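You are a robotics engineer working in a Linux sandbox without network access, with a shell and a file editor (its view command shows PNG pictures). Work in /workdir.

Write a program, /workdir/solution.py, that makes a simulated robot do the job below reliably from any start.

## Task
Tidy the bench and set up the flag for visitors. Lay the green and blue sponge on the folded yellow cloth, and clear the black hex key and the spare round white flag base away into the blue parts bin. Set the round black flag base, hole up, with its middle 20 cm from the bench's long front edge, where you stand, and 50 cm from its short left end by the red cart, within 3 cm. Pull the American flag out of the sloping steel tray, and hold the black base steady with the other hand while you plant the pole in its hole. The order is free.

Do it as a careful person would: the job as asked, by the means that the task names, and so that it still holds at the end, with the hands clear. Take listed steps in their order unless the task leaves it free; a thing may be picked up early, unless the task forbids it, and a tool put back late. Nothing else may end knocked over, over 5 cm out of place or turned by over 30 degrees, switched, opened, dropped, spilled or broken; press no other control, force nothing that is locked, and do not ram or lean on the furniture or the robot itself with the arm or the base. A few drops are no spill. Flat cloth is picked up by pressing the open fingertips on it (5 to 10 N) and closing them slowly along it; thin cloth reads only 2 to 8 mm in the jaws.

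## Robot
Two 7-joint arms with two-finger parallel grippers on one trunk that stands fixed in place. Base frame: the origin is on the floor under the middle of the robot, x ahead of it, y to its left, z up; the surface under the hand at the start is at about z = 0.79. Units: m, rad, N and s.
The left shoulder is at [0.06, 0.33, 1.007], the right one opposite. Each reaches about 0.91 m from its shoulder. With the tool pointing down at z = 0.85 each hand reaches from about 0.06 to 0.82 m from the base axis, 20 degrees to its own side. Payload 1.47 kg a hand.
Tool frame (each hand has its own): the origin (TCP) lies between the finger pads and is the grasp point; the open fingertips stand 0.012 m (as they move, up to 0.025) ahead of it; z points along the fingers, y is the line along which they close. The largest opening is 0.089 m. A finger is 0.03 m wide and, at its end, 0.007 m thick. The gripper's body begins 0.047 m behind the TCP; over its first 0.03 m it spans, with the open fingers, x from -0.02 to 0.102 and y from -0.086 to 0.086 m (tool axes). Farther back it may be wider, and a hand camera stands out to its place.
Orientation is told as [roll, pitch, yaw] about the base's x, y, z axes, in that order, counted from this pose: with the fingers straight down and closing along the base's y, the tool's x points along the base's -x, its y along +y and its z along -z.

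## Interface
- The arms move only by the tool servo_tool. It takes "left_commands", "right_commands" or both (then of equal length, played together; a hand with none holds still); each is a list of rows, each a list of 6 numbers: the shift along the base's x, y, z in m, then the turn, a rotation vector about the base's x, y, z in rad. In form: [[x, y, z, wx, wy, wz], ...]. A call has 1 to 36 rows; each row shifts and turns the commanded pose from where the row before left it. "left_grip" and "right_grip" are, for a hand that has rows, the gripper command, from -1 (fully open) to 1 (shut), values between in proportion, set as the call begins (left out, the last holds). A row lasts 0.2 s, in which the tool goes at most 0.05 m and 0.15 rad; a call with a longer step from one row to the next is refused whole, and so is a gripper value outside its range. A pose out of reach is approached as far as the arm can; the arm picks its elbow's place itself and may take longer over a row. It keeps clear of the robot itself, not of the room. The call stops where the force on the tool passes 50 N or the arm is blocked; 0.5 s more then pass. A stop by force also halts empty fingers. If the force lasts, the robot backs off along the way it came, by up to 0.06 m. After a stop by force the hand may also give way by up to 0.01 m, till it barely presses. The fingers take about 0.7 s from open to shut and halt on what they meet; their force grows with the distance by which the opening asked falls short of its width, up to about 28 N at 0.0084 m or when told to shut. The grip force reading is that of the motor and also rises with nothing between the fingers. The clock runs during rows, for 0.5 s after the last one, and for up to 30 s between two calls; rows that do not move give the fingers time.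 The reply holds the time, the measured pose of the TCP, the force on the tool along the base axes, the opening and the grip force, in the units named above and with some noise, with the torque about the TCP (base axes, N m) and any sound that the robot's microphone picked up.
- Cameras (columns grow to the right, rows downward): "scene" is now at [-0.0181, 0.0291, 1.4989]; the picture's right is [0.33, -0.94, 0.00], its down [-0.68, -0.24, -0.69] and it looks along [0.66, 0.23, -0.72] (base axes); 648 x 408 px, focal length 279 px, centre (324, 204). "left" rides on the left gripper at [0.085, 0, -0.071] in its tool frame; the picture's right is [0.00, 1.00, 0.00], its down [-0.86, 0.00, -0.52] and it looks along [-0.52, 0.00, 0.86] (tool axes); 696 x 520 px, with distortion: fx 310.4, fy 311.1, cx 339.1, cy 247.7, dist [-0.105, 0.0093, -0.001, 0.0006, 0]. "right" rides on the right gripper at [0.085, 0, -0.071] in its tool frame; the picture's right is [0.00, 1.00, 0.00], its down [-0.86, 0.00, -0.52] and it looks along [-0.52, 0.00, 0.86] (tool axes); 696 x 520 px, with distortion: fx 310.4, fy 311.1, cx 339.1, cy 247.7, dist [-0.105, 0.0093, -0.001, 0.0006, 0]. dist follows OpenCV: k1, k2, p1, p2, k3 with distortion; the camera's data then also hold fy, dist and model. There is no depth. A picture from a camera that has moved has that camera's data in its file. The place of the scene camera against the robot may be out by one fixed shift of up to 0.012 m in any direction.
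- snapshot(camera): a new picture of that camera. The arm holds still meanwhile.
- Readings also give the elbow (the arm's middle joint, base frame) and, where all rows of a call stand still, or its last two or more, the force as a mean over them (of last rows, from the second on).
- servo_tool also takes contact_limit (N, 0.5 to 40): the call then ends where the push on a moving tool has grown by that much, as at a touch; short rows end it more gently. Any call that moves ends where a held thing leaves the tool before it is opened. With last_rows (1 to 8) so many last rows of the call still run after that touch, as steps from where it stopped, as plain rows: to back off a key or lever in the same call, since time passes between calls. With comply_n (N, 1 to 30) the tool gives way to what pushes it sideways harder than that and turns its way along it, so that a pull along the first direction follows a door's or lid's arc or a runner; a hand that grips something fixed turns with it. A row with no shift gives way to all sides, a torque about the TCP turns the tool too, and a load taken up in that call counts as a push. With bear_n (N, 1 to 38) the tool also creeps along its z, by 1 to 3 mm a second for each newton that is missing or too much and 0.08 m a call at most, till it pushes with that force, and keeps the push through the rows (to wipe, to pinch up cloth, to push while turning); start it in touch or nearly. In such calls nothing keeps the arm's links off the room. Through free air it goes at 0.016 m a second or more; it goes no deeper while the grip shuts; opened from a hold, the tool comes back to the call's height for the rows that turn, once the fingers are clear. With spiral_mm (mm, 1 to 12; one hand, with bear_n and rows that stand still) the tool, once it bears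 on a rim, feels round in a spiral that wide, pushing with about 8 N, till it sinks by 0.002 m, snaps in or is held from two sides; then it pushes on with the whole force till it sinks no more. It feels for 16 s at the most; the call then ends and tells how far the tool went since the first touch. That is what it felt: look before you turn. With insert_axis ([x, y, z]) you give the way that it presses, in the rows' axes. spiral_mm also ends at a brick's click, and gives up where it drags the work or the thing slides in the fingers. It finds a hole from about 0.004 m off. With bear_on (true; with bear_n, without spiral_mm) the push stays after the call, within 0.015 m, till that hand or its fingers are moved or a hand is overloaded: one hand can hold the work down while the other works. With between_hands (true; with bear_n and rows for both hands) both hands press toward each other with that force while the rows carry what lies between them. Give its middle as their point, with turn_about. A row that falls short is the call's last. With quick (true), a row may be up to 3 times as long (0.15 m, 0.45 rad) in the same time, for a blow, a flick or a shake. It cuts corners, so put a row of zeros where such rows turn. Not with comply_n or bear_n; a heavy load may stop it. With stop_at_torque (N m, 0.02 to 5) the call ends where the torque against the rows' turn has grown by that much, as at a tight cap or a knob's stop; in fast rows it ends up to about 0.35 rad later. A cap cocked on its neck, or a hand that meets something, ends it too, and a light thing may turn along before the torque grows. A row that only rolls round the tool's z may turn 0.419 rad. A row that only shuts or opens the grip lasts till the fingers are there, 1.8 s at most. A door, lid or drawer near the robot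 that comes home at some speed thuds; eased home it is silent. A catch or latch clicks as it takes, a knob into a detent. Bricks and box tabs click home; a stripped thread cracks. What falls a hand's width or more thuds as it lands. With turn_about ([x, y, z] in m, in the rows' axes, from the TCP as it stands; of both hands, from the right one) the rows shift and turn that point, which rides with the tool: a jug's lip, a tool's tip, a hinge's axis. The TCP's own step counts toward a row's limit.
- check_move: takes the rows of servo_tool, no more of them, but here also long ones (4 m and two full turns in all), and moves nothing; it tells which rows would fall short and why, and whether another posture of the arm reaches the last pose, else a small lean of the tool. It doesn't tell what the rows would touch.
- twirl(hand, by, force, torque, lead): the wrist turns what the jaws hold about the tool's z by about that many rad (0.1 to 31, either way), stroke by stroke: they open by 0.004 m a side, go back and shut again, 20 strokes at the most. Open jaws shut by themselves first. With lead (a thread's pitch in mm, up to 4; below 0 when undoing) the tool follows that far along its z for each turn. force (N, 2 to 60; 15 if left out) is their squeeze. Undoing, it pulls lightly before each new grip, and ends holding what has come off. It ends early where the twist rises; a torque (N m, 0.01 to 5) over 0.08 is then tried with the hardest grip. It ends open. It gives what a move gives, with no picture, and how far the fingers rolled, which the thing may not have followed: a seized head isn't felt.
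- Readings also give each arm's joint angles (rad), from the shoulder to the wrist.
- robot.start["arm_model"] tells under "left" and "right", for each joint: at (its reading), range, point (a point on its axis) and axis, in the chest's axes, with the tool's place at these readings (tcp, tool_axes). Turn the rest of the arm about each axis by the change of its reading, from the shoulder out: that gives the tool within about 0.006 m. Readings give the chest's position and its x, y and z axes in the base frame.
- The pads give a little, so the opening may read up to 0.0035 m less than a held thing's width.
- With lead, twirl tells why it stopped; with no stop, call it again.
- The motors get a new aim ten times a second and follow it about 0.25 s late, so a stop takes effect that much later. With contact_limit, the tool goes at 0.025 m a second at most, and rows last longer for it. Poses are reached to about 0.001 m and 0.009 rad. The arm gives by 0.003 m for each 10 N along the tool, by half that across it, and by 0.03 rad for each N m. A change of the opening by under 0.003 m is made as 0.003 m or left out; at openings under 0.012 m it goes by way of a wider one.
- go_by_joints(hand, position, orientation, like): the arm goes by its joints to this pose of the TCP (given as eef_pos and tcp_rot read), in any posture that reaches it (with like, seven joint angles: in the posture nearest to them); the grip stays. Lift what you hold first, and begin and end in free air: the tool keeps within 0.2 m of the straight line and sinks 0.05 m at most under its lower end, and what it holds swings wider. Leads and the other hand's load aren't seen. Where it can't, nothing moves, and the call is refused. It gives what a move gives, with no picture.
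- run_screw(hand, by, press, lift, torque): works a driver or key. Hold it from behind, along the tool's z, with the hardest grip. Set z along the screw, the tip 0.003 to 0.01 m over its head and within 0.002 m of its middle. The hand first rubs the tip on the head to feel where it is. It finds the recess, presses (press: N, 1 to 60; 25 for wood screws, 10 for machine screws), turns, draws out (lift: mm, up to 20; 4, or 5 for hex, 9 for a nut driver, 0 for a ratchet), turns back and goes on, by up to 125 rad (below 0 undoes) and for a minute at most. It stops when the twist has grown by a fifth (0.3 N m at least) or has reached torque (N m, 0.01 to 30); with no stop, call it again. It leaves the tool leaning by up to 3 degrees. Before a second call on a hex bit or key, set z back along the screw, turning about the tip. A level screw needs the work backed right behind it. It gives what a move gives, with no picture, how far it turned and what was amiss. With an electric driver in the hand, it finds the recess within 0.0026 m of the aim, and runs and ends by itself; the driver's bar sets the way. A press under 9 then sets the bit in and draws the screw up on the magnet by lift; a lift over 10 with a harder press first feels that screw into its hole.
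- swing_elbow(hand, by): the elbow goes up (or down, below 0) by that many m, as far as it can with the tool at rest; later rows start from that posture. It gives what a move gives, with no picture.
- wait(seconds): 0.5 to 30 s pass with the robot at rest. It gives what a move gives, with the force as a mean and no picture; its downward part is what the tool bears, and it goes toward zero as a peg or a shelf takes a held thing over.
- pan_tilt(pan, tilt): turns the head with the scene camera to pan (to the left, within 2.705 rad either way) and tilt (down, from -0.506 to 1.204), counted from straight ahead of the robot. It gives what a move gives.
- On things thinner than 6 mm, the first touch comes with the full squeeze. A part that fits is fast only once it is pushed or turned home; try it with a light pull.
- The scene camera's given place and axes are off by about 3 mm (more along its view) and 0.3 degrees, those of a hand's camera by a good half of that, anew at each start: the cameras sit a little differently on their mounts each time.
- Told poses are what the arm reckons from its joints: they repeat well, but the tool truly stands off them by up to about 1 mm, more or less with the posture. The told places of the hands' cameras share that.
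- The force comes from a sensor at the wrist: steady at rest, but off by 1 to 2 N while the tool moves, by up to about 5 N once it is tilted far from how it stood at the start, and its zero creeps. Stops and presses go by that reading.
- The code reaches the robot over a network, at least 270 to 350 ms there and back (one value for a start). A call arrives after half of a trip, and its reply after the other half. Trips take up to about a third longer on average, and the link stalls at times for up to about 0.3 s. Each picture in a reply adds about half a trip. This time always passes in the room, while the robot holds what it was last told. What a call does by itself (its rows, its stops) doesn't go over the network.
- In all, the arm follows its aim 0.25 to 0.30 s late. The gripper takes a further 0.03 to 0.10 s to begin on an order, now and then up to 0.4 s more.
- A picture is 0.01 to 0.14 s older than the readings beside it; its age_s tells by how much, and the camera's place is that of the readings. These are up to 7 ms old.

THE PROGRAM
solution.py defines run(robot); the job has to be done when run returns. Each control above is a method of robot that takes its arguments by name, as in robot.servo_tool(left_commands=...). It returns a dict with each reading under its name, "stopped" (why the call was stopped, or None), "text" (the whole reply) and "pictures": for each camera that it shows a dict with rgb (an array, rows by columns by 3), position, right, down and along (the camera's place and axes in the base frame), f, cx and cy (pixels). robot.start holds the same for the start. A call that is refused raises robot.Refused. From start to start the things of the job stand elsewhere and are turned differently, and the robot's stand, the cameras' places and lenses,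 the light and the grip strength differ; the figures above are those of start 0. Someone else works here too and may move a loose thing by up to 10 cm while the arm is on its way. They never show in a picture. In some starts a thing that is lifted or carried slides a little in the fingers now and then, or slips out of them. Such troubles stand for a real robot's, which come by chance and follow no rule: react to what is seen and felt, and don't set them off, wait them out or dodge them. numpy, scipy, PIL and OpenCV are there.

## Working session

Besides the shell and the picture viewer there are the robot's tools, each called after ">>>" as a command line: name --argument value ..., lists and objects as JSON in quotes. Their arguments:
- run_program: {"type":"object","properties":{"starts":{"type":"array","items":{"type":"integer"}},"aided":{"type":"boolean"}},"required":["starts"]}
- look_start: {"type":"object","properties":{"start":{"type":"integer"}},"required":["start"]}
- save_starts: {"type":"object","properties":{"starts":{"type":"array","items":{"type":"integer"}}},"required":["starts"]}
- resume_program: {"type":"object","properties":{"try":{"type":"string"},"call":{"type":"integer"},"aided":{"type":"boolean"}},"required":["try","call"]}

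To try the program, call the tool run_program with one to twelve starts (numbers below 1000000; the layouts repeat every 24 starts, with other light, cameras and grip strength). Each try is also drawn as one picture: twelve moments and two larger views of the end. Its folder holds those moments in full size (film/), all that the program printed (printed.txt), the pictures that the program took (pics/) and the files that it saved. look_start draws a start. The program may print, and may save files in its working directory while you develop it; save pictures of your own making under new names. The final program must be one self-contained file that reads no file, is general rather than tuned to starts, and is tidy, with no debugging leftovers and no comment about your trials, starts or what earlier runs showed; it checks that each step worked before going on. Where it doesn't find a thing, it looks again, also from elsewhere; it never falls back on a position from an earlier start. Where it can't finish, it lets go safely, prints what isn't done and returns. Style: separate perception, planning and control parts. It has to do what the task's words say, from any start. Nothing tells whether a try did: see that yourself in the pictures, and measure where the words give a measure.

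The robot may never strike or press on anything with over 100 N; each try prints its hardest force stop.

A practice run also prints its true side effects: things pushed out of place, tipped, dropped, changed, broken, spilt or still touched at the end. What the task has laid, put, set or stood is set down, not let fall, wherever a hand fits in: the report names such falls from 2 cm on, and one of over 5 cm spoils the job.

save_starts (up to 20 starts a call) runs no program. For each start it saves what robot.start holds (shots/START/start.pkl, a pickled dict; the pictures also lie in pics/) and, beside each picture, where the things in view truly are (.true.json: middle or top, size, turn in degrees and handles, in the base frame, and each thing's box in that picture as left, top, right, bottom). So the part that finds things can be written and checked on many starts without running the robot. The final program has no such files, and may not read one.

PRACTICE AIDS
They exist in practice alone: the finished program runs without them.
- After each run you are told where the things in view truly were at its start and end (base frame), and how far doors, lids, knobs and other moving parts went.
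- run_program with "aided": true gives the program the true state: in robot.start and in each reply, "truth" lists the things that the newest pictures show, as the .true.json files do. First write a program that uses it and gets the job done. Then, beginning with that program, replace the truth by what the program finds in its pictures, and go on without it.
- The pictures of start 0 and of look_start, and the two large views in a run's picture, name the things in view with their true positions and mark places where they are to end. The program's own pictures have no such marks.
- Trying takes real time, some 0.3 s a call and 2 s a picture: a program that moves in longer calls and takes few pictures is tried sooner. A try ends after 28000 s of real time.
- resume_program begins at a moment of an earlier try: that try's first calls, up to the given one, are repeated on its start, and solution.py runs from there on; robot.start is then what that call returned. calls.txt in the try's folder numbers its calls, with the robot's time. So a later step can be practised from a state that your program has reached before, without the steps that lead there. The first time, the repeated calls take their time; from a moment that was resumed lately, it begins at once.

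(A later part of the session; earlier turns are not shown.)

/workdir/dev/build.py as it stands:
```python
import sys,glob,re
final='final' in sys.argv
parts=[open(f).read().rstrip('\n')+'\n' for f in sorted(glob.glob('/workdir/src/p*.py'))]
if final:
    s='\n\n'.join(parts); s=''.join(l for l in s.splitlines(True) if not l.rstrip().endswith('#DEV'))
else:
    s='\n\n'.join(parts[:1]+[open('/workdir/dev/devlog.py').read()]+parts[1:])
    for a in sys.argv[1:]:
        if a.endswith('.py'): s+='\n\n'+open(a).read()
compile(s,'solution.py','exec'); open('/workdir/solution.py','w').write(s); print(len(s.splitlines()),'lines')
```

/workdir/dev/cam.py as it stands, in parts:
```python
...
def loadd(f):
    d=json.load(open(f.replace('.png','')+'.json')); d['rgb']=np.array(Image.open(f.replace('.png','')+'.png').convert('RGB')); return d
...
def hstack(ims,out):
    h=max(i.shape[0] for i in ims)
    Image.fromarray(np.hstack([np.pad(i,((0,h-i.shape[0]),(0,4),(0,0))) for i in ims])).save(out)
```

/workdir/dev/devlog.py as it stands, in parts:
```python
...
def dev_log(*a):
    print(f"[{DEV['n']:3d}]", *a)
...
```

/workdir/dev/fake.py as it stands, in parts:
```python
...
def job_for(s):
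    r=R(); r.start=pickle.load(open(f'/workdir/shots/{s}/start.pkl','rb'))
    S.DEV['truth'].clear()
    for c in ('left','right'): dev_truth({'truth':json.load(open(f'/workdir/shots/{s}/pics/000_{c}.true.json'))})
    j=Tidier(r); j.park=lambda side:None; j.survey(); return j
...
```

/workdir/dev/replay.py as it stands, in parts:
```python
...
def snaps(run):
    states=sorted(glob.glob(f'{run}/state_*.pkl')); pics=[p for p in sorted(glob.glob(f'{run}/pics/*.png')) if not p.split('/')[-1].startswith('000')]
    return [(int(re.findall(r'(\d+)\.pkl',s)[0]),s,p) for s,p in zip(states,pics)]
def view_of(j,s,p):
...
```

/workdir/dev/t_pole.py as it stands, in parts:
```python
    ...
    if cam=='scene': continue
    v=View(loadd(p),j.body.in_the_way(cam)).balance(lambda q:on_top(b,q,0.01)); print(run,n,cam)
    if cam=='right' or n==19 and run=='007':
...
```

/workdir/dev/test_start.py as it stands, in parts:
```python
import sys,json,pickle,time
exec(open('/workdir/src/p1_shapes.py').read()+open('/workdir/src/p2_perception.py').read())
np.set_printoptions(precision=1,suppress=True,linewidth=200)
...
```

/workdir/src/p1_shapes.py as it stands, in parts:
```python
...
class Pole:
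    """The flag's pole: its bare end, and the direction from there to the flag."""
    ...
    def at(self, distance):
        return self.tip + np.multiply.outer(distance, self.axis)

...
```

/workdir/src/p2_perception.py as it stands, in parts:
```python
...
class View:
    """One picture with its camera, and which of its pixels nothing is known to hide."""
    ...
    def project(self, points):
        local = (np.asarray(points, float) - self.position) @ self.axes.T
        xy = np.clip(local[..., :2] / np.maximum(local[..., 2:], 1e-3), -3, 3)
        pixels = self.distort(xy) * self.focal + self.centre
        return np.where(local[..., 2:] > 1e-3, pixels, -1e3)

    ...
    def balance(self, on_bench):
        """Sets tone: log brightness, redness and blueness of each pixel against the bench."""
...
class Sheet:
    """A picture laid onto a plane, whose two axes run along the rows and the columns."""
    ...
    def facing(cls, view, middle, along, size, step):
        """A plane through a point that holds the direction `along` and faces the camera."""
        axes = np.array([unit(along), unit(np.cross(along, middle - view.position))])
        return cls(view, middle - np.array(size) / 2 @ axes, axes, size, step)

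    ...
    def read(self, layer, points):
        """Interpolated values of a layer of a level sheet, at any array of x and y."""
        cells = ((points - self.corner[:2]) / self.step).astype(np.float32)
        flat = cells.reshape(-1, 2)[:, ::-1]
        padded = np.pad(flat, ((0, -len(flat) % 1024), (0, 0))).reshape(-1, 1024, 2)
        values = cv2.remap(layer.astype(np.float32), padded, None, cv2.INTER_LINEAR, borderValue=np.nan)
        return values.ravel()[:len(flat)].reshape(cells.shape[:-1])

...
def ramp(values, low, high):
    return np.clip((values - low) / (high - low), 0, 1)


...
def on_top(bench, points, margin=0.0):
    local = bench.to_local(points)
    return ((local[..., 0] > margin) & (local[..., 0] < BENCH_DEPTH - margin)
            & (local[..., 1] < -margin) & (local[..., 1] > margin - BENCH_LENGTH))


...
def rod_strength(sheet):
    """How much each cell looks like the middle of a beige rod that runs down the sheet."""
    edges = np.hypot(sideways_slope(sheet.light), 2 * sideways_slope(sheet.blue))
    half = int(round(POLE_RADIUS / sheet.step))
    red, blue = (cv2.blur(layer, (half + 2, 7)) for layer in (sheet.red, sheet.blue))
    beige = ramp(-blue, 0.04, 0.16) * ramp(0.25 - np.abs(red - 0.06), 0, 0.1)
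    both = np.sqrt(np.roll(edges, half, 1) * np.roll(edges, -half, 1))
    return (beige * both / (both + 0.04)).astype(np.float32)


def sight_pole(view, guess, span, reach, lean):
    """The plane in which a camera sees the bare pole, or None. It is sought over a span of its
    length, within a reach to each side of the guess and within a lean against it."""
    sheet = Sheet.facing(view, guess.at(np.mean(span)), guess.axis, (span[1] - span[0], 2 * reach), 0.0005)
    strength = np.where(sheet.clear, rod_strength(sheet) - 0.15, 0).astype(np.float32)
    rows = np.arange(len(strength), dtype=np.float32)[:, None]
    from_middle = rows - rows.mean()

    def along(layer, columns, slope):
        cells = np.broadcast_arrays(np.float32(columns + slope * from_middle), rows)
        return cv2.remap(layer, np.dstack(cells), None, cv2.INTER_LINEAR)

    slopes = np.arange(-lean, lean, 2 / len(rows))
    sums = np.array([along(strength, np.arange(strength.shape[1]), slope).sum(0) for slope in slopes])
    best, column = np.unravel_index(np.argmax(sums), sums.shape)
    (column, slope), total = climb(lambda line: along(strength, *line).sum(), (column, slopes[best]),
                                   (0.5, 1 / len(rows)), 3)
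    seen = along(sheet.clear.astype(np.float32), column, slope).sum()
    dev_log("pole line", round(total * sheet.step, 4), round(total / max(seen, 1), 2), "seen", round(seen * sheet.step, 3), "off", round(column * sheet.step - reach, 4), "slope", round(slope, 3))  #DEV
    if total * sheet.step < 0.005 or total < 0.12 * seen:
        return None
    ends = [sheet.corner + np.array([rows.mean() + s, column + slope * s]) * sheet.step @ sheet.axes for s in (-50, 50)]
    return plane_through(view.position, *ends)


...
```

```bash
cd /workdir; python3 - <<'EOF'
p='dev/replay.py'; s=open(p).read()
s=s.replace("    return [(int","    pics=pics[len(pics)-len(states):]\n    return [(int"); open(p,'w').write(s)
EOF
python3 dev/t_pole.py 2>&1 | grep -v "\] seen [a-z]" | sed -n '/^009/,$p'; cat > /tmp/t.py <<'EOF'
import sys; sys.path.insert(0,'/workdir/dev')
from replay import *
from PIL import Image
j=job_for(0); b=j.scene.bench
axis=np.array([0.006,np.sin(np.radians(15)),np.cos(np.radians(15))]); true=Pole(np.array([0.778,0.282,1.081])-axis*0.139,axis)
ims=[]
for n,s,p in snaps('runs/007_start0'):
    if n in (23,26):
        v=View(loadd(p)).balance(lambda q:on_top(b,q,0.01))
        sh=Sheet.facing(v,true.at(0.11),axis,(0.22,0.12),0.0005)
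        rgb=cv2.remap(v.rgb,v.project(sh.points).astype(np.float32),None,cv2.INTER_LINEAR)
        ims+=[rgb,np.dstack([rod_strength(sh)*300]*3),np.dstack([128-sh.blue*400]*3)]
        print(np.round(np.c_[sh.light[60:300:20,118],sh.red[60:300:20,118],sh.blue[60:300:20,118]],2))
Image.fromarray(np.clip(np.hstack(ims),0,255).astype(np.uint8)).save('/tmp/m.png')
EOF
python3 /tmp/t.py | grep -v seen
```

```text
009 4 left
[  0] pole line 0.0095 0.5 seen 0.019 off -0.0005 slope -0.031
  tip -0.0015241750643752944
009 5 right
[  0] base line -0.0017 peak 2.09
[  0] pole line 0.0075 0.52 seen 0.015 off -0.003 slope -0.015
009 7 left
[  0] pole line 0.0089 0.51 seen 0.017 off -0.001 slope -0.001
  tip -0.0015580016779554167
009 8 right
[  0] base line -0.0017 peak 2.14
[  0] pole line 0.0075 0.63 seen 0.012 off -0.0025 slope 0.0
009 11 left
[  0] pole line 0.002 0.66 seen 0.003 off 0.0 slope -0.045
009 12 right
[  0] base line -0.0017 peak 2.05
[  0] pole line 0.0213 0.57 seen 0.038 off -0.002 slope -0.001
009 14 left
[  0] pole line 0.0004 0.1 seen 0.004 off 0.001 slope -0.016
009 15 right
[  0] base line -0.0017 peak 2.07
[  0] pole line 0.0273 0.58 seen 0.048 off -0.002 slope 0.0
[  0] bench [0.3108 0.5322 0.79  ] -0.25 goal [0.5086 0.0314 0.79  ]
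[[-0.34  0.12 -0.15]
 [-0.02  0.05 -0.15]
 [ 0.05  0.11 -0.13]
 [ 0.08  0.09 -0.17]
 [ 0.19  0.05 -0.13]
 [ 0.06  0.06 -0.08]
 [ 0.25  0.1  -0.12]
 [ 0.23  0.15 -0.17]
 [ 0.31  0.08 -0.09]
 [ 0.2   0.16 -0.24]
 [ 0.32  0.11 -0.11]
 [ 0.23  0.12 -0.12]]
[[ 0.53  0.04 -0.11]
 [ 0.51  0.03 -0.12]
 [ 0.67  0.02 -0.1 ]
 [ 0.71  0.02 -0.09]
 [ 0.72  0.01 -0.08]
 [ 0.75  0.01 -0.04]
 [ 0.72 -0.   -0.09]
 [ 0.75  0.   -0.03]
 [ 0.75  0.01 -0.04]
 [ 0.75  0.   -0.03]
 [ 0.74  0.01 -0.04]
 [ 0.75  0.   -0.04]]
```

View /tmp/m.png

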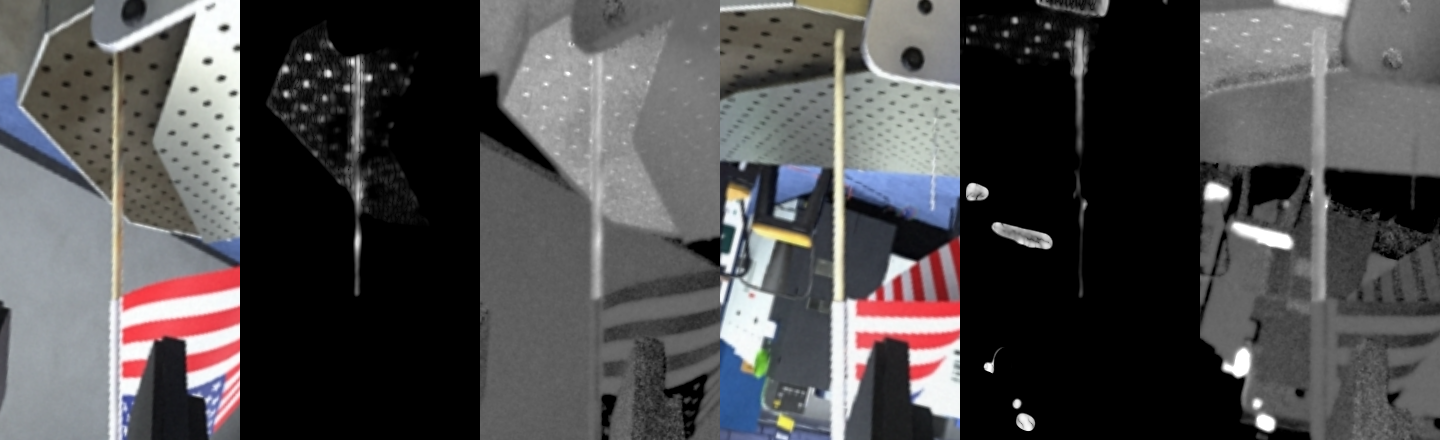

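```bash
cd /workdir; python3 - <<'EOF'
p='src/p2_perception.py'; s=open(p).read()
s=s.replace("beige = ramp(-blue, 0.04, 0.16) * ramp(0.25 - np.abs(red - 0.06), 0, 0.1)","beige = ramp(-blue, -0.05, 0.12) * ramp(0.25 - np.abs(red - 0.06), 0, 0.1) * ramp(blue, -0.7, -0.5)")
s=s.replace("np.dstack(cells), None, cv2.INTER_LINEAR)","np.dstack(cells), None, cv2.INTER_CUBIC)")
s=s.replace("""    dev_log("pole line", round""","""    dev_log("pole line", "rival", round(float(np.delete(sums, np.arange(max(int(column) - 16, 0), min(int(column) + 16, sums.shape[1])), 1).max()) * sheet.step, 4), round""")
open(p,'w').write(s)
EOF
python3 dev/build.py; sed -i "s/View(loadd(p),j.body.in_the_way(cam))/View(loadd(p),carry(np.vstack([finger_spheres(j.body.width(cam)),palm_spheres(j.body.width(cam))[:-2]]),*j.body.pose(cam)))/" dev/t_pole.py;  python3 dev/t_pole.py 2>&1 | grep -v "\] seen [a-z]"
```

```text
1647 lines
[  0] bench [0.3108 0.5322 0.79  ] -0.25 goal [0.5086 0.0314 0.79  ]
[  0] pole line rival 0.0115 0.0587 0.49 seen 0.12 off 0.004 slope -0.07
006 31 runs/006_start0/pics/042_left.png [-0.5929 -0.7776  0.2093  0.4527] 0.07
  off [np.float64(-0.0012), np.float64(-0.0015)]
[  0] pole line rival 0.0045 0.0481 0.4 seen 0.12 off 0.0322 slope -0.019
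006 34 runs/006_start0/pics/046_left.png [ 0.3882 -0.8892  0.2422 -0.313 ] 0.06
  off [np.float64(-0.0008), np.float64(-0.0001)]
[  0] pole line rival 0.0075 0.0804 0.67 seen 0.12 off -0.0012 slope -0.004
006 36 runs/006_start0/pics/049_left.png [-0.2939 -0.9239  0.2451  0.2228] 0.01
  off [np.float64(-0.0009), np.float64(-0.0013)]
Pole(tip=array([0.7766, 0.245 , 0.947 ]), axis=array([-0.0026,  0.2617,  0.9651])) Pole(tip=array([0.7772, 0.246 , 0.9467]), axis=array([0.006 , 0.2588, 0.9659]))
[  0] pole line rival 0.0122 0.058 0.48 seen 0.12 off 0.0038 slope -0.071
007 23 runs/007_start0/pics/031_left.png [-0.5925 -0.7782  0.2083  0.4534] 0.07
  off [np.float64(-0.0013), np.float64(-0.0017)]
[  0] pole line rival 0.0057 0.0523 0.44 seen 0.12 off 0.032 slope -0.019
007 26 runs/007_start0/pics/035_left.png [ 0.3885 -0.8892  0.2416 -0.3128] 0.07
  off [np.float64(-0.0009), np.float64(-0.0004)]
[  0] pole line rival 0.008 0.0813 0.68 seen 0.12 off -0.0012 slope -0.007
007 28 runs/007_start0/pics/038_left.png [-0.2939 -0.9247  0.242   0.2261] 0.01
  off [np.float64(-0.0006), np.float64(-0.0013)]
Pole(tip=array([0.7766, 0.2448, 0.9471]), axis=array([-0.0033,  0.2609,  0.9654])) Pole(tip=array([0.7772, 0.246 , 0.9467]), axis=array([0.006 , 0.2588, 0.9659]))
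007 19 left
[  0] base line -0.0003 peak 3.8
007 30 left
[  0] pole line rival 0.0057 0.025 0.37 seen 0.067 off -0.0013 slope 0.004
  tip 0.028435800107100777
007 32 left
[  0] pole line rival 0.0054 0.0247 0.37 seen 0.067 off -0.0014 slope 0.009
  tip 0.028951172006930006
007 37 left
[  0] pole line rival 0.0037 0.0453 0.68 seen 0.067 off -0.0012 slope 0.0
  tip -0.010067165219292039
007 39 left
[  0] pole line rival 0.0077 0.0468 0.7 seen 0.067 off -0.0013 slope 0.0
  tip -0.0030586699476252152
007 43 right
[  0] base line -0.0003 peak 2.19
007 45 right
[  0] base line 0.0001 peak 2.17
007 47 right
[  0] base line -0.002 peak 2.21
009 4 left
[  0] pole line rival 0.0011 0.0458 0.68 seen 0.067 off -0.0015 slope 0.009
  tip -0.0025301664948452485
009 5 right
[  0] base line -0.0017 peak 2.09
[  0] pole line rival 0.0055 0.0077 0.34 seen 0.023 off -0.0015 slope 0.04
009 7 left
[  0] pole line rival 0.0019 0.0456 0.68 seen 0.067 off -0.0013 slope 0.0
  tip -0.002556978089188059
009 8 right
[  0] base line -0.0017 peak 2.14
[  0] pole line rival 0.0055 0.0088 0.45 seen 0.02 off -0.0024 slope 0.001
009 11 left
[  0] pole line rival 0.0031 0.0476 0.71 seen 0.067 off -0.0017 slope 0.001
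  tip -0.003055032001406017
009 12 right
[  0] base line -0.0017 peak 2.05
[  0] pole line rival 0.0014 0.0251 0.56 seen 0.045 off -0.0019 slope -0.005
009 14 left
[  0] pole line rival 0.0033 0.0485 0.72 seen 0.067 off -0.0013 slope 0.0
  tip -0.002555941069005441
009 15 right
[  0] base line -0.0017 peak 2.07
[  0] pole line rival 0.0006 0.0325 0.59 seen 0.055 off -0.0021 slope -0.013
```

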